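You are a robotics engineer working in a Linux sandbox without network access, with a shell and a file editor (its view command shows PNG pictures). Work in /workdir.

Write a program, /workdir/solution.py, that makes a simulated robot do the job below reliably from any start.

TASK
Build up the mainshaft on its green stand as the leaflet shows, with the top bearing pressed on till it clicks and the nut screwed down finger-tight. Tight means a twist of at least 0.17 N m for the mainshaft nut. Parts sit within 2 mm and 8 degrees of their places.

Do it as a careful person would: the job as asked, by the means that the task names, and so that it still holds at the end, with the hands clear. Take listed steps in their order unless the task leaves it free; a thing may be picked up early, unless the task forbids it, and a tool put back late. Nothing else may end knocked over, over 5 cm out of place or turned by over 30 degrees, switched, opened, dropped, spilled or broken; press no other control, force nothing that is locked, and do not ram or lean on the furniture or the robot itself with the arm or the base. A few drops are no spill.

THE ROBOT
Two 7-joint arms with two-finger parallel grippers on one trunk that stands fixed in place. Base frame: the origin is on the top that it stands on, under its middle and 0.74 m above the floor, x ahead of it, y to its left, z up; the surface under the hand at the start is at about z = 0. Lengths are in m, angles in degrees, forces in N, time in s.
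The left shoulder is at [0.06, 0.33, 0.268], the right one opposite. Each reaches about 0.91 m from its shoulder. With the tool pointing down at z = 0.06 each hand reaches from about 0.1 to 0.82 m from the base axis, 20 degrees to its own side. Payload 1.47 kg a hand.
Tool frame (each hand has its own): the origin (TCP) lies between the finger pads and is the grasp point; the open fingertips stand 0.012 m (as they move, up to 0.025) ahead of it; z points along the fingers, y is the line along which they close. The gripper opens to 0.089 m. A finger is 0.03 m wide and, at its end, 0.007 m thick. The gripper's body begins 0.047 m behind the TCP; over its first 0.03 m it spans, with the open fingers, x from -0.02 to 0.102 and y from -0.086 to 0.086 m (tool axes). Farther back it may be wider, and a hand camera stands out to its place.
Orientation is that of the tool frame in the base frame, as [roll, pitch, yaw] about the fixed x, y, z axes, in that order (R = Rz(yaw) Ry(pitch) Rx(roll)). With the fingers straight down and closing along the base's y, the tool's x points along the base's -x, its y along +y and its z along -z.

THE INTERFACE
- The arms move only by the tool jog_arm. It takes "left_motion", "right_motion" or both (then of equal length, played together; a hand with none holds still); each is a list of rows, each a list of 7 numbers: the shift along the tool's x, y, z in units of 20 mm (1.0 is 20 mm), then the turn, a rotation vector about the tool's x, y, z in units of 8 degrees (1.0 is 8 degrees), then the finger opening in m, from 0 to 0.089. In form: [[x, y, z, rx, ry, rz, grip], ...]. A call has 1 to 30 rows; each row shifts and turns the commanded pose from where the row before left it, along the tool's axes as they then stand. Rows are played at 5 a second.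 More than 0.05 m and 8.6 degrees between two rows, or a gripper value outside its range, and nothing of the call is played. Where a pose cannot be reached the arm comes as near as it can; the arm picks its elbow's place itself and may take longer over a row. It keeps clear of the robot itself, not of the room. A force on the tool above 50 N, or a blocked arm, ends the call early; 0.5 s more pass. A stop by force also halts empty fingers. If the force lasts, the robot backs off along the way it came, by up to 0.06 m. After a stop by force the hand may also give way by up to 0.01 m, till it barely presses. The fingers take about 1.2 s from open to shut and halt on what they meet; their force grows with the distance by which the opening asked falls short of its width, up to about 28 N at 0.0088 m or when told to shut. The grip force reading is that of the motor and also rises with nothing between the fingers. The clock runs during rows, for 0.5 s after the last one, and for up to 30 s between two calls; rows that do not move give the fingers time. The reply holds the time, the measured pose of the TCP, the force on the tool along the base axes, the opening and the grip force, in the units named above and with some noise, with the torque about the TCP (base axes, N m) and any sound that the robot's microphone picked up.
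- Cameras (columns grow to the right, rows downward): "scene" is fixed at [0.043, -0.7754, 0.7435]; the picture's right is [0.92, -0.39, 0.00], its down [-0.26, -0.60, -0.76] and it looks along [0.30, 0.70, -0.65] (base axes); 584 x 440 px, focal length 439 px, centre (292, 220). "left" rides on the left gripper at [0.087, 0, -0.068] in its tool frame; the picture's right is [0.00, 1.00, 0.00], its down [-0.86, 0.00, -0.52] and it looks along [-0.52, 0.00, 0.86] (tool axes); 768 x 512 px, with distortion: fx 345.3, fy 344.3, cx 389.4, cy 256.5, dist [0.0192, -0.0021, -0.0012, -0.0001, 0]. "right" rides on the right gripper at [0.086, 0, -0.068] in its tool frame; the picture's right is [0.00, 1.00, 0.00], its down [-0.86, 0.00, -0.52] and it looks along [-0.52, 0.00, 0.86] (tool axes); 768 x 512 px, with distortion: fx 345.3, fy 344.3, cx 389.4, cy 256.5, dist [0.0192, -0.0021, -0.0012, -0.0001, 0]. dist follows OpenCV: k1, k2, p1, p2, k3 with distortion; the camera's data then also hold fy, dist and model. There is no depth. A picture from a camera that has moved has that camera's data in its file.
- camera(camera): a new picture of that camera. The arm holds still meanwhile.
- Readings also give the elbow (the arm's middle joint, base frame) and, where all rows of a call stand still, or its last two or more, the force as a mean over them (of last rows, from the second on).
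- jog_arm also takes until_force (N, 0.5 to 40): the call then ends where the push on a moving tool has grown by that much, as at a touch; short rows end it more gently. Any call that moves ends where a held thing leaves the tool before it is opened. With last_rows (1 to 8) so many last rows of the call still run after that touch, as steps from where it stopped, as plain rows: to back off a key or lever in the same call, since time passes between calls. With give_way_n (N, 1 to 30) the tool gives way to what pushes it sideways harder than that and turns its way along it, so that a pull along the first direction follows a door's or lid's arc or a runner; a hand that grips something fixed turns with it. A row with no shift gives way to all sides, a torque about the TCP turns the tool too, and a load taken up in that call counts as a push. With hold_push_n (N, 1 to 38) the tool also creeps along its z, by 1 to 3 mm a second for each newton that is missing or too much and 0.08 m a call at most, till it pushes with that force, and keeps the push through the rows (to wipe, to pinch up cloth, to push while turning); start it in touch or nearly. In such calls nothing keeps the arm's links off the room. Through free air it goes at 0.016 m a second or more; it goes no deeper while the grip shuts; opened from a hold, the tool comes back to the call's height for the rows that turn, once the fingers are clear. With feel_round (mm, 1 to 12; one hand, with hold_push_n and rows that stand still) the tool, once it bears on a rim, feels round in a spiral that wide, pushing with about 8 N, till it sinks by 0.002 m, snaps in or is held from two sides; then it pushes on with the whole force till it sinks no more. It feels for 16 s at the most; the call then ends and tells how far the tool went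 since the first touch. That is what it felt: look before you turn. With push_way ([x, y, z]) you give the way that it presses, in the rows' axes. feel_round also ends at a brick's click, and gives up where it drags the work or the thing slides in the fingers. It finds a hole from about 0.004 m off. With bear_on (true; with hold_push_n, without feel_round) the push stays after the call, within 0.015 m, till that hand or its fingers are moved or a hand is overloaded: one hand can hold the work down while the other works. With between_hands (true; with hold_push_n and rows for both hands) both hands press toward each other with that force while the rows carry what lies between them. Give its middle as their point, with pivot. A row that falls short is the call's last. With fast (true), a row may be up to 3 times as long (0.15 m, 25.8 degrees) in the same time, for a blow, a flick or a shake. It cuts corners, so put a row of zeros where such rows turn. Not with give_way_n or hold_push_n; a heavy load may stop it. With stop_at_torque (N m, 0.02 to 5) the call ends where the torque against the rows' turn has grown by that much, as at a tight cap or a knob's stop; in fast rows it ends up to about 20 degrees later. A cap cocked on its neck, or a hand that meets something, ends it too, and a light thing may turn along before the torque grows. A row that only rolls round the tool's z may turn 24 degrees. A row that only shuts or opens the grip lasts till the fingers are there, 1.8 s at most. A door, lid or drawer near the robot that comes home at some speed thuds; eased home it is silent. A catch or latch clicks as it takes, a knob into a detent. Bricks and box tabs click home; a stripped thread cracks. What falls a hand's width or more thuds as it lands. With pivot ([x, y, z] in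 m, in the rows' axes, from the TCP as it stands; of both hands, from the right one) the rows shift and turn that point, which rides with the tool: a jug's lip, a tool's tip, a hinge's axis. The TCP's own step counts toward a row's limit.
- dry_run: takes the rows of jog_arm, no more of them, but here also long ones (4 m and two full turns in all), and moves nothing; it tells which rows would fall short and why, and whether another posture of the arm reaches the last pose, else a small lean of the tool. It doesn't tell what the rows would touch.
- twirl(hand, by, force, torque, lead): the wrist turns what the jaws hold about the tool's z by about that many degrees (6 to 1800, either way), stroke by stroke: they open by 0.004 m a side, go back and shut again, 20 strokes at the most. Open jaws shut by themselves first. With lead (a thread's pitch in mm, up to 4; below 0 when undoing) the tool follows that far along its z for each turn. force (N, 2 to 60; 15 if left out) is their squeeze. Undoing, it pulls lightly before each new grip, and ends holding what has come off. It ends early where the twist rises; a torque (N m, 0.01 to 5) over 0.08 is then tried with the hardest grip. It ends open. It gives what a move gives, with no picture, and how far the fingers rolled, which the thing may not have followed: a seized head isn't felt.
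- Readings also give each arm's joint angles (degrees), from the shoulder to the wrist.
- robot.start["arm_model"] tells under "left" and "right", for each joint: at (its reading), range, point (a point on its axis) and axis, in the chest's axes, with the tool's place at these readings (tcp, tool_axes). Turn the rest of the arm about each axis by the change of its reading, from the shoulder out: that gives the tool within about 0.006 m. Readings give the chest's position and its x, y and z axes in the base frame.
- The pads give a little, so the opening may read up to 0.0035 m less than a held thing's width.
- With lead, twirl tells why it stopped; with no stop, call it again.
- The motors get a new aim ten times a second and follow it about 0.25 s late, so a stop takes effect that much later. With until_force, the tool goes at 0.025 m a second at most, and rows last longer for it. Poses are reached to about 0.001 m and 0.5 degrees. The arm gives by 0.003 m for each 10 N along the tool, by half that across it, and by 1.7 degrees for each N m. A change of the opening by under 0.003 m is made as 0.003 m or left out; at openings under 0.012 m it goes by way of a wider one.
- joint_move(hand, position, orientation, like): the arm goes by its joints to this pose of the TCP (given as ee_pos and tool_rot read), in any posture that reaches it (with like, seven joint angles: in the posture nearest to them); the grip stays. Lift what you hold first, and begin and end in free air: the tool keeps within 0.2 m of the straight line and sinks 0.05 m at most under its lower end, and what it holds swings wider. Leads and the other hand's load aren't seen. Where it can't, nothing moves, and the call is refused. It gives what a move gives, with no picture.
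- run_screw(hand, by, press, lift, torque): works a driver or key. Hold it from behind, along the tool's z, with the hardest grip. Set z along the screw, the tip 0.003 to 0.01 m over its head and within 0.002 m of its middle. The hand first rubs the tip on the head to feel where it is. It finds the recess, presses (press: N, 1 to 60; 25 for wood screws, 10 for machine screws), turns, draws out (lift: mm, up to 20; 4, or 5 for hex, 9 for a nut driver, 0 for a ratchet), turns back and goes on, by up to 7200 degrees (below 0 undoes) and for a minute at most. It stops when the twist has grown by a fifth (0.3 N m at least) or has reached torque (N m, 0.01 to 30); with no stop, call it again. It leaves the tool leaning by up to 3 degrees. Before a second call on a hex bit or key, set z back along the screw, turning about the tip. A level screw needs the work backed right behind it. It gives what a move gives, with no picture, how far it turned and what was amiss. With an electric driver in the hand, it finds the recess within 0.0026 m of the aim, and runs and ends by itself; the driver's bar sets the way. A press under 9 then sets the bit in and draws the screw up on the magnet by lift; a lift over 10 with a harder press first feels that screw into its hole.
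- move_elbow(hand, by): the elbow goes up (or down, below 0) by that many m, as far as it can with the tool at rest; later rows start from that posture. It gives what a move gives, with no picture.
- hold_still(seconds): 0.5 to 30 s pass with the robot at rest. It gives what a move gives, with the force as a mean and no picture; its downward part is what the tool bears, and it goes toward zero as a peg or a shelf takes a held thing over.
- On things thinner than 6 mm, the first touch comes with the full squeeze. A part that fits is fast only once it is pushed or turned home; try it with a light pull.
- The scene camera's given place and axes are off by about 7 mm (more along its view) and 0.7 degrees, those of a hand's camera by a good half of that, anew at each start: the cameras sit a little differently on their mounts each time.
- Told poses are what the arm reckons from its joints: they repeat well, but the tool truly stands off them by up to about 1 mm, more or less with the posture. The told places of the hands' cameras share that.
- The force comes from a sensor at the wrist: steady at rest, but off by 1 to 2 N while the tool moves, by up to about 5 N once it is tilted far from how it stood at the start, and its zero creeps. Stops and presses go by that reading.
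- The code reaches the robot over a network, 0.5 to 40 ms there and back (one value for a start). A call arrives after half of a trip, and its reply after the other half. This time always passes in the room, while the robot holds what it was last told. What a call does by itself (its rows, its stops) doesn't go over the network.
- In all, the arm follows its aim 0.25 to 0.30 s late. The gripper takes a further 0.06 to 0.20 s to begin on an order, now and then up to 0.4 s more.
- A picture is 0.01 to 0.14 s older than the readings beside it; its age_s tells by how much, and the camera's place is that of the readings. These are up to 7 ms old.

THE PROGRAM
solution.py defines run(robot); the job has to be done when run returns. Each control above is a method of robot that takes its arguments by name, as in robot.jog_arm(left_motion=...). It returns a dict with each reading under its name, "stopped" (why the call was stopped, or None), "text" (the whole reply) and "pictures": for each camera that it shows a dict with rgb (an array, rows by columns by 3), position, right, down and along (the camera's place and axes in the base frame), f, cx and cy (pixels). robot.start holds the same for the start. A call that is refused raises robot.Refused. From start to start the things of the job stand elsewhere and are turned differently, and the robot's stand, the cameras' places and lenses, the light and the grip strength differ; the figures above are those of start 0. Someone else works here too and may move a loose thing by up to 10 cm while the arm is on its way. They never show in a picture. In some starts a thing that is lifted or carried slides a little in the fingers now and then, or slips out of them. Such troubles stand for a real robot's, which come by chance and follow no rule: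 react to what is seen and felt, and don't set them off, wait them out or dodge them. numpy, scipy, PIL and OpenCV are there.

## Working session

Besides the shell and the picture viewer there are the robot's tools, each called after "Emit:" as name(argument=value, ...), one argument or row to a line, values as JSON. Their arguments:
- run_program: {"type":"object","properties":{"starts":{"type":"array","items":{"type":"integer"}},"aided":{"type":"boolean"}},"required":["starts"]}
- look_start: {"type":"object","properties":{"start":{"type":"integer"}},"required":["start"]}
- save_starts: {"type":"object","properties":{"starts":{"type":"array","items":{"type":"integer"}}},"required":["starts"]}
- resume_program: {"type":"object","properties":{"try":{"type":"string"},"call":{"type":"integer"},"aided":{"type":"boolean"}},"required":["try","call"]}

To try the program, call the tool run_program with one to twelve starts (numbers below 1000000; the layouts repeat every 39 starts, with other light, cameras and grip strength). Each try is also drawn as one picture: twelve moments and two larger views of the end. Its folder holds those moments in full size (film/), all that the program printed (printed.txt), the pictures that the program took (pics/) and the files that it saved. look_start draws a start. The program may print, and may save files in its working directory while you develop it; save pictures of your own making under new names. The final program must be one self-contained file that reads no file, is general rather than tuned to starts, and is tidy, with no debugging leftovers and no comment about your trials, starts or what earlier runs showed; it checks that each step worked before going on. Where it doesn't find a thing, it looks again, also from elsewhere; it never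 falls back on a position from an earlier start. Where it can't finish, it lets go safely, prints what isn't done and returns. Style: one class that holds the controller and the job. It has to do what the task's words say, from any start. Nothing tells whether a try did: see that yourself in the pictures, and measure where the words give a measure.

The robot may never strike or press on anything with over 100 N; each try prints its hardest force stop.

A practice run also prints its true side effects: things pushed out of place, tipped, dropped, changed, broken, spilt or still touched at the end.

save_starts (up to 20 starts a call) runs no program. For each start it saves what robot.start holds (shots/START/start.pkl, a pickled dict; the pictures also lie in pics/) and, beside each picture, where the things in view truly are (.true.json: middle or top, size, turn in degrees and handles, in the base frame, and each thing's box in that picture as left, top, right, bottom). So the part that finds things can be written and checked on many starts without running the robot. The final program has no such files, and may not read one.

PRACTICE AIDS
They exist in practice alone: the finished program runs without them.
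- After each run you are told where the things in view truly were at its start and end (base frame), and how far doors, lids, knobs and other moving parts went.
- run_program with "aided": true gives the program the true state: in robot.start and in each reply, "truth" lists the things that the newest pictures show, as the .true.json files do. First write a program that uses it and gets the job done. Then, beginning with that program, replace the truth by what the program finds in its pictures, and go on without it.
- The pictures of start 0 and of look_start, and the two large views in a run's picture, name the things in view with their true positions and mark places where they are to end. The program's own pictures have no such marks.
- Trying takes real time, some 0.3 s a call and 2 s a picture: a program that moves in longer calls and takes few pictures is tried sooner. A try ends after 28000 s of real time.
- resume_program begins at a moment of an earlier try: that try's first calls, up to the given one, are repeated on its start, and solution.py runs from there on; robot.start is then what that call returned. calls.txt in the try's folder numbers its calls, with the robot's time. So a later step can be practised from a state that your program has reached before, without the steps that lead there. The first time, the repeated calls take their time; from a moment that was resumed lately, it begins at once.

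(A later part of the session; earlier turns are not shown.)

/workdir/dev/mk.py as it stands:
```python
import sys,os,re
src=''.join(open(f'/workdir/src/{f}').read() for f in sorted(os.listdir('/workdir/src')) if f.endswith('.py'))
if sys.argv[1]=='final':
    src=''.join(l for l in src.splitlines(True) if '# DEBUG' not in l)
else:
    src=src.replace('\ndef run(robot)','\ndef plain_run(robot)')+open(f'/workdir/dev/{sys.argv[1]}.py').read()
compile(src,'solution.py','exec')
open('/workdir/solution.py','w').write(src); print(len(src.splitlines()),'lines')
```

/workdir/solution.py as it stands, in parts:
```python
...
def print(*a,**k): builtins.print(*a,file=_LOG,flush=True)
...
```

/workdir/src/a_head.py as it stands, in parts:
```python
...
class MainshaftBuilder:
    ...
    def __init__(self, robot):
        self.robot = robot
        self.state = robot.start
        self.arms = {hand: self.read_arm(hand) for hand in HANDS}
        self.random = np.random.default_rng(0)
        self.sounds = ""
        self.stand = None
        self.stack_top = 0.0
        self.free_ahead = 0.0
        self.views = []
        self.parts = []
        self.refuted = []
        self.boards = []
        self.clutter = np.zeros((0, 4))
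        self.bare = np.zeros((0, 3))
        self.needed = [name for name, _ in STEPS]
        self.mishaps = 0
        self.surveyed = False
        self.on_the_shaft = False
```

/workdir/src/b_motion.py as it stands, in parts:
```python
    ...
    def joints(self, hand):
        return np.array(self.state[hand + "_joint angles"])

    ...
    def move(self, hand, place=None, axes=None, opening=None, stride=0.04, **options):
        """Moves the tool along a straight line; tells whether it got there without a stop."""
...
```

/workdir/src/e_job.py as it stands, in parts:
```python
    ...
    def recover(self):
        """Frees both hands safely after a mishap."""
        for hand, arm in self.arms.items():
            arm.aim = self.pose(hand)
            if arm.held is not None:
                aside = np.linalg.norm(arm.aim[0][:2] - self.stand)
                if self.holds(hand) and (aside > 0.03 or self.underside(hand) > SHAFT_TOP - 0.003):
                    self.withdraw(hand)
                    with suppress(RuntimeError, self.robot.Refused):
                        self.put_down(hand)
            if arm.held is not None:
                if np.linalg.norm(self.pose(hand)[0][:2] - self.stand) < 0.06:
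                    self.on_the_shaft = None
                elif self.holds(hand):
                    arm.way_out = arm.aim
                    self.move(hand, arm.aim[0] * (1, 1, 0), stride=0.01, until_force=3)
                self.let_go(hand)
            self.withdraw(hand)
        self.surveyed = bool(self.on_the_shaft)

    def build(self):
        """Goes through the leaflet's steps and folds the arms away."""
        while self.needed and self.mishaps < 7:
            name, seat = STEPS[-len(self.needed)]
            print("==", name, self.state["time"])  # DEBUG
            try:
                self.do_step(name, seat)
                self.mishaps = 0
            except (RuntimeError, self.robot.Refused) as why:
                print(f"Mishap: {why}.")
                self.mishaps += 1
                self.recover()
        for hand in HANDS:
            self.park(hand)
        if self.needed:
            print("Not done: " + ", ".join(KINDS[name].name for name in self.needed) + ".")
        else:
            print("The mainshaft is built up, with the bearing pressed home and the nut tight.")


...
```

```bash
cd /workdir; cat src/b_motion.py
```

```text
    # ------------------------------------------------------------------ geometry

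    @staticmethod
    def unit(vector):
        return vector / np.maximum(np.linalg.norm(vector, axis=-1, keepdims=True), 1e-12)

    @staticmethod
    def turn(axis, degrees):
        return Rotation.from_rotvec(np.radians(degrees) * np.asarray(axis, float)).as_matrix()

    @staticmethod
    def angle(a, b):
        """Degrees between two unit vectors."""
        return float(np.degrees(np.arccos(np.clip(a @ b, -1, 1))))

    @classmethod
    def swing(cls, a, b):
        """The smallest rotation that takes the unit vector a to b."""
        about = np.cross(a, b)
        if np.linalg.norm(about) < 1e-9:
            about = np.cross(a, (0.8, 0.6, 0.0))
        return cls.turn(cls.unit(about), cls.angle(a, b))

    @classmethod
    def down(cls, yaw, pitch=0.0):
        """Tool axes with the fingers down; the camera looks toward yaw, and pitch lowers it."""
        return cls.turn(UP, yaw) @ cls.turn((0, 1, 0), -pitch) @ np.diag([-1.0, 1.0, -1.0])

    @staticmethod
    def tip_reach(opening):
        """How far the fingertips stand ahead of the TCP at this opening."""
        return float(np.sqrt(0.055 ** 2 - (opening / 2 - 0.009) ** 2)) - 0.030

    # ---------------------------------------------------------------- kinematics

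    def read_arm(self, hand):
        model = self.state["arm_model"][hand]
        chest = np.array(self.state["chest position"])
        return Record(at=np.array(model["at"]), range=np.array(model["range"]),
                      point=np.array(model["point"]) + chest, axis=self.unit(np.array(model["axis"])),
                      tcp=np.array(model["tcp"]) + chest,
                      axes=Rotation.from_matrix(np.array(model["tool_axes"]).T).as_matrix(),
                      side=1 if hand == "right" else -1, aim=self.pose(hand), opening=WIDE,
                      held=None, way_out=None, mount=np.zeros(6), grey=None,
                      over_shaft=False, watch=None, tip=None, shaft=None)

    def pose(self, hand):
        return (np.array(self.state[hand + "_ee_pos"]),
                Rotation.from_euler("xyz", self.state[hand + "_tool_rot"], degrees=True).as_matrix())

    def joints(self, hand):
        return np.array(self.state[hand + "_joint angles"])

    def chain(self, hand, q):
        """Joint points, joint axes, TCP and tool axes for each posture in q."""
        arm, q = self.arms[hand], np.atleast_2d(q)
        rot, shift = np.broadcast_to(np.eye(3), (len(q), 3, 3)), np.zeros((len(q), 3))
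        points, axes = np.empty((2, len(q), 7, 3))
        for i in range(7):
            points[:, i], axes[:, i] = rot @ arm.point[i] + shift, rot @ arm.axis[i]
            rot = rot @ Rotation.from_rotvec(np.outer(np.radians(q[:, i] - arm.at[i]), arm.axis[i])).as_matrix()
            shift = points[:, i] - rot @ arm.point[i]
        return points, axes, rot @ arm.tcp + shift, rot @ arm.axes

    def solve(self, hand, place, axes, seeds, keep_elbow=False, rounds=30):
        """Postures near the seeds that reach the poses, and which of them are valid."""
        q = np.array(np.atleast_2d(seeds), float)
        for _ in range(rounds):
            points, about, tcp, rot = self.chain(hand, q)
            twist = Rotation.from_matrix(axes @ rot.transpose(0, 2, 1)).as_rotvec()
            error = np.hstack([place - tcp, 0.3 * twist])
            jac = np.concatenate([np.cross(about, tcp[:, None] - points), 0.3 * about], axis=2)
            if keep_elbow:
                jac[:, 2] = 0
            gram = jac.transpose(0, 2, 1) @ jac + 1e-4 * np.eye(6)
            step = np.degrees(jac @ np.linalg.solve(gram, error[..., None]))[..., 0]
            q += step / np.maximum(1, np.abs(step).max(axis=1, keepdims=True) / 30)
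        if keep_elbow:
            q[:, ::2] = (q[:, ::2] + 180) % 360 - 180
        limits = self.arms[hand].range
        inside = ((q > limits[:, 0] + 3) & (q < limits[:, 1] - 3)).all(axis=1)
        return q, inside & (np.linalg.norm(error, axis=1) < 3e-4)

    def postures(self, hand, places, axes, swivels=(0,), wrists=(0,)):
        """Postures that reach the given poses, with the index of the pose that each reaches."""
        arm = self.arms[hand]
        places, axes = np.atleast_2d(places), np.reshape(axes, (-1, 3, 3))
        way = places - 0.2 * axes[:, :, 2] - arm.point[0]
        bearing = arm.side * np.degrees(np.arctan2(way[:, 1], way[:, 0]))
        seeds = np.array([[b - swivel, -10, swivel, 130, wrist, 50 if abs(wrist) < 120 else -30, 0]
                          for b in bearing for swivel in swivels for wrist in wrists])
        index = np.repeat(np.arange(len(places)), len(swivels) * len(wrists))
        q, valid = self.solve(hand, places[index], axes[index], seeds, keep_elbow=True)
        return q[valid], index[valid]

    # ----------------------------------------------------------------- clearance

    def hand_balls(self, hand, places, axes, opening, with_load=True):
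        """Middles and radii of the balls that fill the hand at each of these poses."""
        reach = self.tip_reach(opening)
        balls = list(BODY_BALLS) + [(x, side * (y + opening / 2), z + reach, radius)
                                    for x, y, z, radius in FINGER_BALLS for side in (-1, 1)]
        load = self.arms[hand].held
        if load is not None and with_load:
            kind = KINDS[load.kind]
            balls.append((*load.centre, np.hypot(kind.width, kind.height) / 2))
        balls = np.array(balls)
        return places[:, None] + balls[:, :3] @ axes.transpose(0, 2, 1), balls[:, 3]

    def link_balls(self, hand, points, about, table):
        joint, first, along, second, aside, radius = np.array(table).T
        offset = along[:, None] * about[:, first.astype(int)] + aside[:, None] * about[:, second.astype(int)]
        return points[:, joint.astype(int)] + self.arms[hand].side * offset, radius

    @staticmethod
    def post_distance(points, posts):
        """Distance of points from the nearest upright cylinder (x, y, radius, top)."""
        if not len(posts):
            return np.full(points.shape[:-1], 1.0)
        aside = np.hypot(points[..., :1] - posts[:, 0], points[..., 1:2] - posts[:, 1]) - posts[:, 2]
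        above = points[..., 2:] - posts[:, 3]
        outside = np.hypot(np.maximum(aside, 0), np.maximum(above, 0))
        return (outside + np.minimum(np.maximum(aside, above), 0)).min(axis=-1)

    def body_posts(self):
        """The robot's own columns as upright cylinders."""
        posts = [(0, 0, 0.05, 0.06), (0.03, 0, 0.038, 0.105), (-0.025, 0, 0.038, 0.105), (-0.08, 0, 0.038, 0.105)]
        for arm in self.arms.values():
            x, y = arm.point[0, :2]
            posts += [(x, y, 0.047, 0.27), (x, y, 0.063, 0.011), (x - 0.065, y, 0.028, 0.05)]
        return np.array(posts)

    def stand_posts(self):
        """The stand with all that is on it as upright cylinders; till it is found, all places where it may be."""
        if self.stand is None:
            return np.array([(0.3, -0.1, 0.5, SHAFT_TOP)])
        x, y = self.stand
        bolts = [(x + a, y + b, 0.008, 0.017) for a in (-0.037, 0.037) for b in (-0.037, 0.037)]
        return np.array([(x, y, 0.0125, SHAFT_TOP), (x, y, 0.027, 0.032), (x, y, 0.022, 0.054),
                         (x, y, 0.03, self.stack_top), (x - 0.03, y, 0.007, 0.027), *bolts])

    def part_posts(self, without=None):
        posts = []
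        for part in self.parts:
            if part is not without:
                kind, lean = KINDS[part.kind], np.hypot(*part.axis[:2])
                top = part.centre[2] + (kind.height * abs(part.axis[2]) + kind.width * lean) / 2
                posts.append((*part.centre[:2], (kind.width + kind.height * lean * 0.6) / 2, top))
        return np.array(posts).reshape(-1, 4)

    def side_wall(self):
        """How far to the left the bench is free of the wall at its end."""
        return 0.65 if self.stand is None else max(0.65, self.stand[1] + 1.03)

    def body_distance(self, points):
        """Distance of points from the robot's columns and its mast."""
        offset, mast = points - (-0.005, 0, 0.1), self.unit(np.array([-0.2, 0, 0.9]))
        from_mast = np.linalg.norm(offset - np.maximum(offset @ mast, 0)[..., None] * mast, axis=-1) - 0.025
        return np.minimum(self.post_distance(points, self.body_posts()), from_mast)

    def room_distance(self, points):
        """Distance of points from the fixed things: the robot's body, the stand, the leaflets and the walls."""
        front = max(self.free_ahead, 0.19 + (self.stand[0] if self.stand is not None else 0.23))
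        from_leaflet = np.maximum(0.8 * (front - points[..., 0]) + 0.6 * points[..., 2], points[..., 2] - 0.275)
        from_wall = np.minimum(0.7 - points[..., 0], self.side_wall() - points[..., 1])
        from_stand = self.post_distance(points, self.stand_posts())
        return np.min([self.body_distance(points), from_stand, from_leaflet, from_wall], axis=0)

    def clearance(self, hand, q, opening=None, floor=None):
        """The least gap between the arm in each posture and the robot and the room.

        Without a floor, the other arm is taken as parked and the hand is only held against the robot.
        """
        points, about, tcp, axes = self.chain(hand, q)
        opening = self.arms[hand].opening if opening is None else opening
        near, near_r = self.link_balls(hand, points, about, NEAR_BALLS)
        elbow, elbow_r = self.link_balls(hand, points, about, ELBOW_BALLS)
        far, far_r = self.link_balls(hand, points, about, FAR_BALLS)
        grip, grip_r = self.hand_balls(hand, tcp, axes, opening, with_load=floor is not None)
        outer, outer_r = np.concatenate([far, grip], axis=1), np.r_[far_r, grip_r]
        moving, moving_r = np.concatenate([near[:, 5:], elbow, outer], axis=1), np.r_[near_r[5:], elbow_r, outer_r]
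        other = HANDS[hand == "left"]
        points, about, tcp, axes = self.chain(other, self.rest(other) if floor is None else self.joints(other))
        links, links_r = self.link_balls(other, points, about, NEAR_BALLS + ELBOW_BALLS + FAR_BALLS)
        fist, fist_r = self.hand_balls(other, tcp, axes, WIDE)

        def gap(a, a_radius, b, b_radius):
            square = (a * a).sum(-1)[:, :, None] + (b * b).sum(-1)[:, None] - 2 * a @ b.transpose(0, 2, 1)
            return (np.sqrt(np.maximum(square, 0)) - a_radius[:, None] - b_radius).min(axis=(1, 2))

        gaps = [gap(outer, outer_r, near, near_r),
                gap(grip[:, 5:], grip_r[5:], far[:, :3], far_r[:3]),
                gap(moving, moving_r, np.concatenate([links, fist], axis=1), np.r_[links_r, fist_r]) - 0.025,
                (self.room_distance(moving) - moving_r)[:, :-len(grip_r) + 5 if floor is None else None].min(axis=1),
                (elbow[..., 2] - elbow_r).min(axis=1) - 0.25, (far[..., 2] - far_r).min(axis=1) - 0.08]
        if floor is not None:
            gaps.append((grip[..., 2] - grip_r).min(axis=1) - floor)
            gaps.append((self.post_distance(grip, self.clutter) - grip_r).min(axis=1))
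        return np.min(gaps, axis=0)

    # -------------------------------------------------------------------- motion

    def note(self, reply):
        self.state = reply
        self.sounds += "".join(line for line in reply["text"].splitlines() if line.startswith("heard"))
        return reply

    def rows(self, hand, place, axes, opening, stride):
        """Rows that lead straight from the commanded pose to this one."""
        start, rot = self.arms[hand].aim
        twist = Rotation.from_matrix(rot.T @ axes).as_rotvec()
        count = max(1, int(np.ceil(max(np.linalg.norm(place - start) / stride,
                                       np.degrees(np.linalg.norm(twist)) / 8))))
        rows = []
        for _ in range(count):
            rows.append([*map(float, rot.T @ (place - start) / count / 0.02),
                         *map(float, np.degrees(twist) / count / 8), float(opening)])
            rot = rot @ Rotation.from_rotvec(twist / count).as_matrix()
        return rows

    def move(self, hand, place=None, axes=None, opening=None, stride=0.04, **options):
        """Moves the tool along a straight line; tells whether it got there without a stop."""
        arm = self.arms[hand]
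        place = arm.aim[0] if place is None else np.asarray(place, float)
        axes = arm.aim[1] if axes is None else axes
        arm.opening = arm.opening if opening is None else float(np.clip(opening, 0, WIDE))
        rows = self.rows(hand, place, axes, arm.opening, stride)
        for first in range(0, len(rows), 30):
            if self.note(self.robot.jog_arm(**{hand + "_motion": rows[first:first + 30]}, **options))["stopped"]:
                arm.aim = self.pose(hand)
                return False
        arm.aim = (place, axes)
        return np.linalg.norm(self.pose(hand)[0] - place) < 0.004

    def move_exactly(self, hand, place, axes=None):
        """Moves there, then works off the sideways error that the joints' play leaves."""
        arm = self.arms[hand]
        if not self.move(hand, place, axes, stride=0.02):
            return False
        for _ in range(5):
            error = (place - self.pose(hand)[0]) * (1, 1, 0)
            if np.linalg.norm(error) < 0.00035:
                break
            arm.aim = (place - 0.7 * error, arm.aim[1])
            self.move(hand, place)
        return True

    def free_way(self, hand, a, b, margin):
        """Whether the joints can go straight from a to b, with the tool near its straight line."""
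        share = np.linspace(0, 1, int(np.abs(b - a).max() / 3) + 3)[:, None]
        q = a + share * (b - a)
        tcp = self.chain(hand, q)[2]
        if (np.linalg.norm(tcp - tcp[0] - share * (tcp[-1] - tcp[0]), axis=1).max() > 0.15
                or tcp[:, 2].min() < min(tcp[0, 2], tcp[-1, 2]) - 0.025):
            return False
        gap = self.clearance(hand, q, floor=0.03)
        from_ends = 0.1 * np.minimum(np.linalg.norm(tcp - tcp[0], axis=1), np.linalg.norm(tcp - tcp[-1], axis=1))
        return bool((gap >= np.minimum(margin, min(gap[0], gap[-1]) - 0.002 + from_ends)).all())

    def route(self, hand, goal, margin=0.03):
        """Postures that lead from the present one to the goal through free air, or None."""
        start, limits = self.joints(hand), self.arms[hand].range
        if self.free_way(hand, start, goal, margin):
            return [goal]
        for count, spread in ((200, (10, 15, 0, 15, 0, 0, 0)), (400, (25, 25, 0, 25, 0, 8, 30)), (500, (25,) * 7)):
            aside = self.random.normal(0, spread, (count, 7))
            aside[:, 5] -= aside[:, 1] + aside[:, 3]
            vias = start + self.random.choice(np.linspace(0, 1, 5), (count, 1)) * (goal - start) + aside
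            vias = np.clip(vias, limits[:, 0] + 5, limits[:, 1] - 5)
            vias = vias[self.clearance(hand, vias, floor=0.1) > margin + 0.01][:count // 4]
            nodes = np.vstack([start, goal, vias])
            cost = np.linalg.norm((nodes[:, None] - nodes) * (1, 1, 1, 1, 0.7, 0.7, 0.4), axis=2) + 15
            queue, reached = [(0.0, 0.0, (0,))], set()
            for _ in range(4 * count):
                if not queue:
                    break
                _, spent, path = heapq.heappop(queue)
                last = path[-1]
                if last in reached or (last and not self.free_way(hand, nodes[path[-2]], nodes[last], margin)):
                    continue
                if last == 1:
                    return list(nodes[list(path[1:])])
                reached.add(last)
                for i in set(range(len(nodes))) - reached:
                    heapq.heappush(queue, (spent + cost[last, i] + (i != 1) * cost[i, 1],
                                           spent + cost[last, i], path + (i,)))
        return None

    def swing_to(self, hand, q):
        """Moves by the joints to a posture, or else by jogs along the same way; tells whether it got there."""
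        _, _, places, axes = self.chain(hand, np.linspace(self.joints(hand), q, 7)[1:])
        try:
            self.note(self.robot.joint_move(
                hand=hand, position=places[-1].tolist(), like=q.tolist(),
                orientation=Rotation.from_matrix(axes[-1]).as_euler("xyz", degrees=True).tolist()))
            self.arms[hand].aim = self.pose(hand) if self.state["stopped"] else (places[-1], axes[-1])
        except self.robot.Refused as why:
            print("refused", hand, self.joints(hand), q.round(), why)  # DEBUG
            all(self.move(hand, *pose) for pose in zip(places, axes))
            print("jogged", self.joints(hand), self.state["stopped"])  # DEBUG
        return not self.state["stopped"] and np.abs(self.joints(hand) - q).max() < 20

    def stands_like(self, hand, q):
        """Whether the arm's joints and its tool are where this posture has them, whatever their angles."""
        points, _, tcp, axes = self.chain(hand, [self.joints(hand), q])
        return all(np.ptp(pair, axis=0).max() < most for pair, most in ((points, 0.05), (tcp, 0.004), (axes, 0.03)))

    def travel(self, hand, goal):
        """Takes the arm to a posture through free air; tells whether it got there."""
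        for _ in range(4):
            way = self.route(hand, goal)
            if way is None:
                return False
            if all(self.swing_to(hand, q) for q in way) or self.stands_like(hand, goal):
                return True
            print("off posture", hand, self.joints(hand), goal.round())  # DEBUG
            if self.state["stopped"]:
                break
        return False

    def rest(self, hand):
        """The posture in which an arm is folded away on its own side, short of the wall."""
        room = (self.side_wall() - 0.15 - self.arms[hand].point[0, 1]) / 0.35
        first = -np.degrees(np.arcsin(room)) if hand == "left" and room < 1 else -100
        return np.array([first, -25, 0, 135, 0, 70, np.clip(self.joints(hand)[6], -90, 90)])

    def parked(self, hand):
        return np.abs(self.joints(hand) - self.rest(hand))[:6].max() < 12

    def park(self, hand):
        return self.parked(hand) or self.travel(hand, self.rest(hand))
```

```bash
cd /workdir; cat src/c1_views.py src/c2_calib.py
```

```text
    # ------------------------------------------------------------------ pictures

    def blockers(self, hand, q):
        """Middles and radii of the balls that can hide the bench from this hand's camera."""
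        fixed = [(x, y, z, radius * 1.05) for x, y, radius, top in (*self.body_posts(), *self.stand_posts())
                 if radius < 0.1 for z in np.arange(0, top - 0.6 * radius, radius)]
        fixed += [(-0.005 - 0.22 * rise, 0, 0.1 + rise, 0.027) for rise in np.arange(0, 0.4, 0.03)]
        middles, radii = [np.tile(np.array(fixed)[:, :3], (len(q), 1, 1))], [np.array(fixed)[:, 3]]
        for name, arm in self.arms.items():
            points, about, tcp, axes = self.chain(name, q if name == hand else np.tile(self.joints(name), (len(q), 1)))
            links, links_r = self.link_balls(name, points, about, NEAR_BALLS + ELBOW_BALLS + FAR_BALLS)
            fist, fist_r = self.hand_balls(name, tcp, axes, arm.opening)
            kept = (np.linalg.norm(fist[0] - tcp[0] - axes[0] @ LENS, axis=1) > 0.05) | (name != hand)
            middles += [links, fist[:, kept]]
            radii += [links_r, np.maximum(fist_r[kept], 0.004 + fist_r[kept] * 0.9)]
        return np.concatenate(middles, axis=1), np.concatenate(radii)

    @staticmethod
    def hidden(eye, points, middles, radii):
        """Which of the points lie behind a ball, as seen from the eye."""
        rays, offsets = points - eye, middles - eye
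        length = np.linalg.norm(rays, axis=-1, keepdims=True)
        along = (rays / length) @ offsets.T
        return ((along > 0) & (along < length) & ((offsets ** 2).sum(axis=1) - along ** 2 < radii ** 2)).any(axis=-1)

    def picture(self, hand):
        shot = self.robot.camera(camera=hand)["pictures"][hand]
        middles, radii = self.blockers(hand, self.joints(hand)[None])
        view = Record(hand=hand, rgb=np.asarray(shot["rgb"]), blockers=(middles[0], radii),
                      told=(np.array(shot["position"]), np.array([shot["right"], shot["down"], shot["along"]])),
                      focal=np.array([shot["f"], shot["fy"]]), centre=np.array([shot["cx"], shot["cy"]]),
                      dist=np.array(shot["dist"]))
        view.eye, view.axes = self.mounted(view, self.arms[hand].mount)
        return view

    @staticmethod
    def mounted(view, mount):
        """The camera's place and axes, set right by the shift and turn of its mount."""
        eye, axes = view.told
        return eye + mount[:3] @ axes, Rotation.from_rotvec(mount[3:]).as_matrix() @ axes

    @staticmethod
    def project(view, points):
        """Pixels at which the points show."""
        local = (points - view.eye) @ view.axes.T
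        depth = np.maximum(local[..., 2], 1e-3)
        x, y = np.clip(local[..., 0] / depth, -2, 2), np.clip(local[..., 1] / depth, -2, 2)
        k1, k2, p1, p2, k3 = view.dist
        square = x * x + y * y
        scale = 1 + square * (k1 + square * (k2 + square * k3))
        return view.centre + view.focal * np.stack([x * scale + 2 * p1 * x * y + p2 * (square + 2 * x * x),
                                                    y * scale + 2 * p2 * x * y + p1 * (square + 2 * y * y)], axis=-1)

    @staticmethod
    def rays(view, pixels):
        """Unit rays through these pixels, in the camera's axes."""
        matrix = np.array([[view.focal[0], 0, view.centre[0]], [0, view.focal[1], view.centre[1]], [0, 0, 1]])
        flat = cv2.undistortPoints(np.reshape(pixels, (-1, 1, 2)).astype(float), matrix, view.dist)[:, 0]
        return np.c_[flat, np.ones(len(flat))] / np.sqrt(1 + (flat ** 2).sum(axis=1, keepdims=True))

    @staticmethod
    def sample(image, pixels):
        """The image's values at these pixels."""
        count = pixels.size // 2
        padded = np.zeros((count // 256 + 1, 256, 2), np.float32)
        padded.reshape(-1, 2)[:count] = pixels.reshape(-1, 2)
        values = cv2.remap(image, padded, None, cv2.INTER_LINEAR, borderMode=cv2.BORDER_REPLICATE)
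        return values.reshape(-1, *image.shape[2:])[:count].reshape(*pixels.shape[:-1], *image.shape[2:])

    def shows(self, view, points):
        """Which of the points are in the picture, with nothing of the robot or the stand before them."""
        pixels = self.project(view, points)
        inside = ((pixels > 3) & (pixels < np.array(view.rgb.shape[1::-1]) - 4)).all(axis=-1)
        return inside & ~self.hidden(view.eye, points, *view.blockers)

    @staticmethod
    def grid(low, high, step, height):
        """Points of a level grid; rows run along x, columns along y."""
        x, y = np.meshgrid(np.arange(low[0], high[0], step), np.arange(low[1], high[1], step), indexing="ij")
        return np.stack([x, y, np.full(x.shape, float(height))], axis=-1)

    def from_above(self, view, image, points):
        """The image as it lies on a level grid, and where the grid is in sight."""
        coarse = self.shows(view, points[::4, ::4]).astype(np.uint8)
        seen = cv2.erode(coarse, np.ones((2, 2), np.uint8), anchor=(0, 0)).repeat(4, axis=0).repeat(4, axis=1)
        return self.sample(image, self.project(view, points)), seen[:len(points), :points.shape[1]] > 0

    def look_over(self, hand, cells, height, most, enough=0.04):
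        """Takes the pictures that together show these points of the bench best; returns them."""
        arm, views = self.arms[hand], []
        spots = self.grid(cells.min(axis=0) - 0.1, cells.max(axis=0) + 0.11, 0.1, height).reshape(-1, 3)
        spots[:, :2] += self.random.uniform(-0.03, 0.03, (len(spots), 2))
        spots = spots[(np.linalg.norm((spots - arm.point[0])[:, :2], axis=1) < 0.55) & (spots[:, 0] > 0)]
        if not len(spots):
            return views
        bearings = np.degrees(np.arctan2(*(spots - arm.point[0])[:, 1::-1].T))
        axes = np.array([self.down(bearing + yaw, pitch) for bearing in bearings
                         for yaw, pitch in ((180, -25), (180, 0), (90, -20), (-90, -20), (30, -25), (-30, -25))])
        q, _ = self.postures(hand, spots.repeat(6, axis=0) - axes @ LENS, axes)
        q = q[(np.abs(q[:, [3, 4, 6]]) < (165, 60, 165)).all(axis=1)]
        if len(q):
            q = q[self.clearance(hand, q, floor=0.06) > 0.035]
        if not len(q):
            return views
        (middles, radii), (_, _, places, axes) = self.blockers(hand, q), self.chain(hand, q)
        worth = np.zeros((len(q), len(cells)))
        for i, eye in enumerate(places + axes @ LENS):
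            local = (cells - eye) @ axes[i] @ GAZE.T
            inside = (np.abs(local[:, :2]) < local[:, 2:] * (1.0, 0.64)).all(axis=1)
            worth[i] = inside * ~self.hidden(eye, cells, middles[i], radii + 0.004) * self.unit(eye - cells)[:, 2] ** 4
        need = np.ones(len(cells))
        while len(views) < most and (worth @ need).max() > enough * len(cells) ** 0.5 * 10:
            best = np.argmax(worth @ need / (1 + np.abs(q - self.joints(hand)).max(axis=1) / 800))
            if self.travel(hand, q[best]):
                views.append(self.picture(hand))
                need *= 1 - 0.85 * worth[best]
            worth[best] = 0
        return views

    # ------------------------------------------------------ the stand and the shaft

    def green_plate(self, view):
        """The place in a picture that is most like the stand's green square, and how like it is."""
        points = self.grid((0.05, -0.65), (0.48, 0.4), 0.002, 0.01)
        rgb, seen = self.from_above(view, cv2.GaussianBlur(view.rgb.astype(np.float32), (0, 0), 1.2), points)
        seen[[0, -1]] = seen[:, [0, -1]] = False
        red, green, blue = np.moveaxis(rgb + 6, -1, 0)
        mask = ((green > 1.12 * red) & (green > 1.03 * blue)).astype(np.float32)
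        inside, outside = mask * seen, np.maximum(mask, ~seen).astype(np.float32)

        def band(image, small, large):
            sums = [cv2.boxFilter(image, -1, (side, side), normalize=False, borderType=cv2.BORDER_REPLICATE)
                    for side in (small, large)]
            return (sums[1] - sums[0]) / (large ** 2 - small ** 2)

        likeness = band(inside, 29, 49) - 2 * band(outside, 53, 63)
        best = np.unravel_index(np.argmax(likeness), likeness.shape)
        return points[best][:2], likeness[best]

    def find_stand(self):
        """Looks for the stand from more and more places, till one picture shows it clearly enough."""
        seen = [(None, 0.0)]
        for attempt in range(5):
            for hand in ("right", "left"):
                middle = np.array([0.27, -self.arms[hand].side * (0.12, 0.33)[attempt % 2]])
                cells = self.grid(middle - 0.12, middle + 0.13, 0.04, 0).reshape(-1, 3)
                seen += map(self.green_plate, self.look_over(hand, cells, 0.42, 1 + attempt // 2, 0))
                place, likeness = max(seen, key=lambda pair: pair[1])
                if likeness > 0.64 - 0.05 * attempt:
                    self.stand = place
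                    return
        raise RuntimeError("the green stand was not found")

    def circle_shaft(self, hand):
        """Pictures of the shaft from all sides, for which only the wrist turns."""
        arm = self.arms[hand]
        arm.shaft = self.stand
        plans = self.shaft_plans(hand, Record(centre=np.zeros(3), axis=-UP), 0.16)
        arm.watch, views = plans[0].hover if len(plans) > 10 else None, []
        for wrist in np.arange(-150, 151, 60) if arm.watch is not None else ():
            if self.travel(hand, np.r_[arm.watch[:6], wrist]):
                views.append(self.picture(hand))
        return views

    def bench_grid(self, step, height):
        """A level grid over the part of the bench on which the parts may lie."""
        x, y = self.stand
        return self.grid((-0.06, y - 0.52), (x + 0.28, y + 0.54), step, height)

    def bench_grey(self, views):
        """The colour that the grey bench has in these pictures."""
        points = self.bench_grid(0.01, 0).reshape(-1, 3)
        colours = np.vstack([self.sample(view.rgb, self.project(view, points))[self.shows(view, points)]
                             for view in views]) + 8.0
        warmth = colours[:, 0] / colours[:, 2]
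        return np.median(colours[warmth < np.percentile(warmth, 45)], axis=0)

    def tint(self, view, colours):
        """Colours beside the bench's: the logarithms of red and of blue over green, and of the brightness."""
        return np.log((colours + 8.0) / self.arms[view.hand].grey) @ np.array([[1, 0, 1 / 3], [-1, -1, 1 / 3], [0, 1, 1 / 3]])

    def common_marks(self, views):
        """Marks on the bench that show in two pictures: both indices, and the pixels in each."""
        points, flats, marks = self.bench_grid(0.001, 0.004), [], []
        for view in views:
            flat, seen = self.from_above(view, np.log(view.rgb.mean(axis=2, dtype=np.float32) + 12), points)
            fine = cv2.GaussianBlur(flat, (0, 0), 1.2) - cv2.GaussianBlur(flat, (0, 0), 6)
            seen &= self.unit(view.eye - points)[..., 2] > 0.6
            flats.append(((128 + 127 * np.tanh(fine / 0.15)).astype(np.uint8),
                          cv2.erode(seen.astype(np.uint8), np.ones((25, 25), np.uint8), borderValue=0)))
        for i, j in zip(*np.triu_indices(len(views), 1)):
            (a, in_a), (b, in_b) = flats[i], flats[j]
            here = cv2.goodFeaturesToTrack(a, 150, 0.002, 14, mask=in_a & in_b, blockSize=9)
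            if here is None:
                continue
            there = cv2.calcOpticalFlowPyrLK(a, b, here, None, winSize=(21, 21), maxLevel=2)[0]
            window = np.mgrid[-9:10:2, -9:10:2].reshape(2, -1).T
            patches = [self.sample(image.astype(np.float32), at + window) for image, at in ((a, here), (b, there))]
            alike = np.prod([self.unit(p - p.mean(axis=1, keepdims=True)) for p in patches], axis=0).sum(axis=1)
            good = (alike > 0.85) & (np.linalg.norm(there - here, axis=2)[:, 0] < 25)
            pixels = [self.project(views[k], points[0, 0] + 0.001 * np.c_[at[good, 0, ::-1], np.zeros(good.sum())])
                      for k, at in ((i, here), (j, there))]
            marks += [(i, j, *pair) for pair in np.hstack(pixels)]
        return np.array(marks).reshape(-1, 6)

    def calibrate(self, hand, views, exact):
        """Finds how the camera sits on its mount: the rays to a mark must meet, most of them on the bench.

        The first views, as many as exact tells, differ by a turn of the wrist alone and count most.
        """
        marks = self.common_marks(views)
        index = marks[:, :2].astype(int).T
        local = [self.rays(views[0], marks[:, 2:4]), self.rays(views[0], marks[:, 4:6])]
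        weight = np.where((index < exact).all(axis=0), 1 / 0.0002, 1 / 0.0008)

        def meeting(mount):
            eyes, axes = map(np.array, zip(*(self.mounted(view, mount) for view in views)))
            a, b = (np.einsum("ni,nij->nj", rays, axes[k]) for rays, k in zip(local, index))
            across, base = np.cross(a, b), eyes[index[1]] - eyes[index[0]]
            length = (np.cross(base, b) * across).sum(axis=1) / (across * across).sum(axis=1)
            return (base * self.unit(across)).sum(axis=1), eyes[index[0], 2] + length * a[:, 2], np.linalg.norm(across, axis=1)

        def errors(mount, level):
            gap, height, spread = meeting(mount)
            return np.r_[gap * weight, level * (height - ground) * spread / 0.0008, mount / (0.004, 0.004, 0.008, 0.007, 0.007, 0.007)]

        mount, ground = np.zeros(6), 0.0
        mount = least_squares(errors, mount, args=(0,), loss="soft_l1", x_scale=0.001).x
        heights = meeting(mount)[1]
        counts = ndimage.gaussian_filter1d(np.histogram(heights, np.arange(-0.02, 0.0301, 0.0005))[0].astype(float), 2)
        level = -0.01975 + 0.0005 * np.argmax(np.sqrt(counts[:-18] * counts[18:]))
        ground = BOARD * (heights > level + BOARD / 2)
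        on_ground = np.abs(heights - level - ground) < 0.003
        mount = least_squares(errors, mount, args=(on_ground,), loss="soft_l1", x_scale=0.001).x
        mount = least_squares(errors, mount, args=(on_ground,), loss="cauchy", x_scale=0.001).x
        self.dbg = (meeting(mount), weight, on_ground, level, ground)  # DEBUG
        self.arms[hand].mount, self.arms[hand].grey = mount, self.bench_grey(views)
        for view in views:
            view.eye, view.axes = self.mounted(view, mount)
```

```bash
cd /workdir; python - <<'E'
def sub(f,a,b):
    s=open(f).read(); assert s.count(a)==1,(f,a,s.count(a)); open(f,'w').write(s.replace(a,b))
sub('src/b_motion.py','''        except self.robot.Refused as why:
            print("refused", hand, self.joints(hand), q.round(), why)  # DEBUG
            all(self.move(hand, *pose) for pose in zip(places, axes))
''','''        except self.robot.Refused:
            print("refused", hand, self.joints(hand), q.round())  # DEBUG
            for pose in zip(places, axes):
                if not self.move(hand, *pose):
                    break
''')
sub('src/a_head.py','''        self.random = np.random.default_rng(0)
''','''        self.failures = (RuntimeError, ValueError, IndexError, robot.Refused)
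        self.random = np.random.default_rng(0)
''')
sub('src/e_job.py','with suppress(RuntimeError, self.robot.Refused):','with suppress(*self.failures):')
sub('src/e_job.py','''            except (RuntimeError, self.robot.Refused) as why:
''','''            except self.failures as why:
                if not isinstance(why, RuntimeError): print(__import__("traceback").format_exc())  # DEBUG
''')
E
python dev/mk.py final; awk 'length>120{print FILENAME":"FNR": "length": "$0}' solution.py; python -m pyflakes solution.py 2>&1 | head; python -m pycodestyle --version
```

```text
1655 lines
solution.py:48: 124:               ((26.2, 24, 1), (23, 21, 1), (23, 3, 1), (29.7, 23, 0.7), (29.9, 16, 0.8), (29.9, 8, 0.8), (29.9, 0.5, 0.8))),
solution.py:53: 122:     "bearing": (((10.2, 23.4, 0, 14),), ((20, 14, 1), (13.6, 14, 1), (10.4, 14, 0.8), (22.8, 14, 0.7), (23.3, 0.3, 0.4))),
solution.py:57: 129:     "blue upturned": (((15.8, 26, 0, 17), (15.8, 19.5, 17, 25)), ((16, 25, 1), (19.4, 25, 1), (20.2, 19, 0.6), (25.1, 19, 0.4))),
solution.py:645: 126:         return np.log((colours + 8.0) / self.arms[view.hand].grey) @ np.array([[1, 0, 1 / 3], [-1, -1, 1 / 3], [0, 1, 1 / 3]])
solution.py:686: 127:             return (base * self.unit(across)).sum(axis=1), eyes[index[0], 2] + length * a[:, 2], np.linalg.norm(across, axis=1)
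solution.py:690: 135:             return np.r_[gap * weight, level * (height - ground) * spread / 0.0008, mount / (0.004, 0.004, 0.008, 0.007, 0.007, 0.007)]
solution.py:746: 124:         lines = [(wall * np.cos(side), wall * np.sin(side), z) for side in sides for z in np.linspace(bottom, top, 9)[1::2]]
solution.py:754: 125:         solid = ((out > rings[:, 0] + 0.2) & (out < rings[:, 1] - 0.2) & (up > rings[:, 2]) & (up < rings[:, 3])).any(axis=2)
solution.py:878: 134:         afloat = max(lowest - self.ground_height(part.centre[None])[0] - 0.004 - PEDESTAL * (kind.height < 0.008), -0.005 - lowest, 0)
solution.py:1073: 121:             part = Record(kind=name, centre=np.r_[tip, underside + kind.height / 2], axis=UP, mark=np.array([1.0, 0, 0]))
solution.py:1075: 122:             fit = self.fit(part, patches, (shift, shift, 0.003, lean, lean, 0.3), rounds=7, tries=100 + round(600 * lean))
solution.py:1219: 122:                 if there and not self.robot.dry_run(**{hand + "_motion": rows[:30]}).get(hand + " hand would fall short"):
solution.py:1314: 128:                     self.arms[plan.hand].over_shaft and plan.pitch == 0 and plan.cost < 1.2 for plan in self.grasp_plans(part)):
solution.py:1341: 124:         plan = self.go_to(self.reach_plans(taker, poses, WIDE, back=0.13, way=-way, **search), f"take the {kind.name} over")
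solution.py:1512: 126:                     poses.append(Record(place=corner - axes @ (0.014 * (pitch > 0), 0, self.tip_reach(kind.width)), axes=axes,
solution.py:1513: 122:                                         cost=(pitch > 0) * (0.5 + abs(lean - 45) / 20) + 6 * abs(axes[:, 1] @ part.axis)))
solution.py:1520: 130:         if self.close_on(hand, part, plan) and self.move(hand, arm.way_out[0], stride=0.005, until_force=12) and self.holds(hand):
solution.py:1536: 126:                 self.note(self.robot.jog_arm(**{hand + "_motion": [[0, 0, 0, 0, 0, 0, arm.opening]] * 15}, hold_push_n=force))
solution.py:1603: 125:             self.on_the_shaft = bool(self.find_on_shaft(name, seat).score > (0.25 if self.lacks(name, self.parts) else 0.55))
python3.13: No module named pyflakes
python3.13: No module named pycodestyle
```

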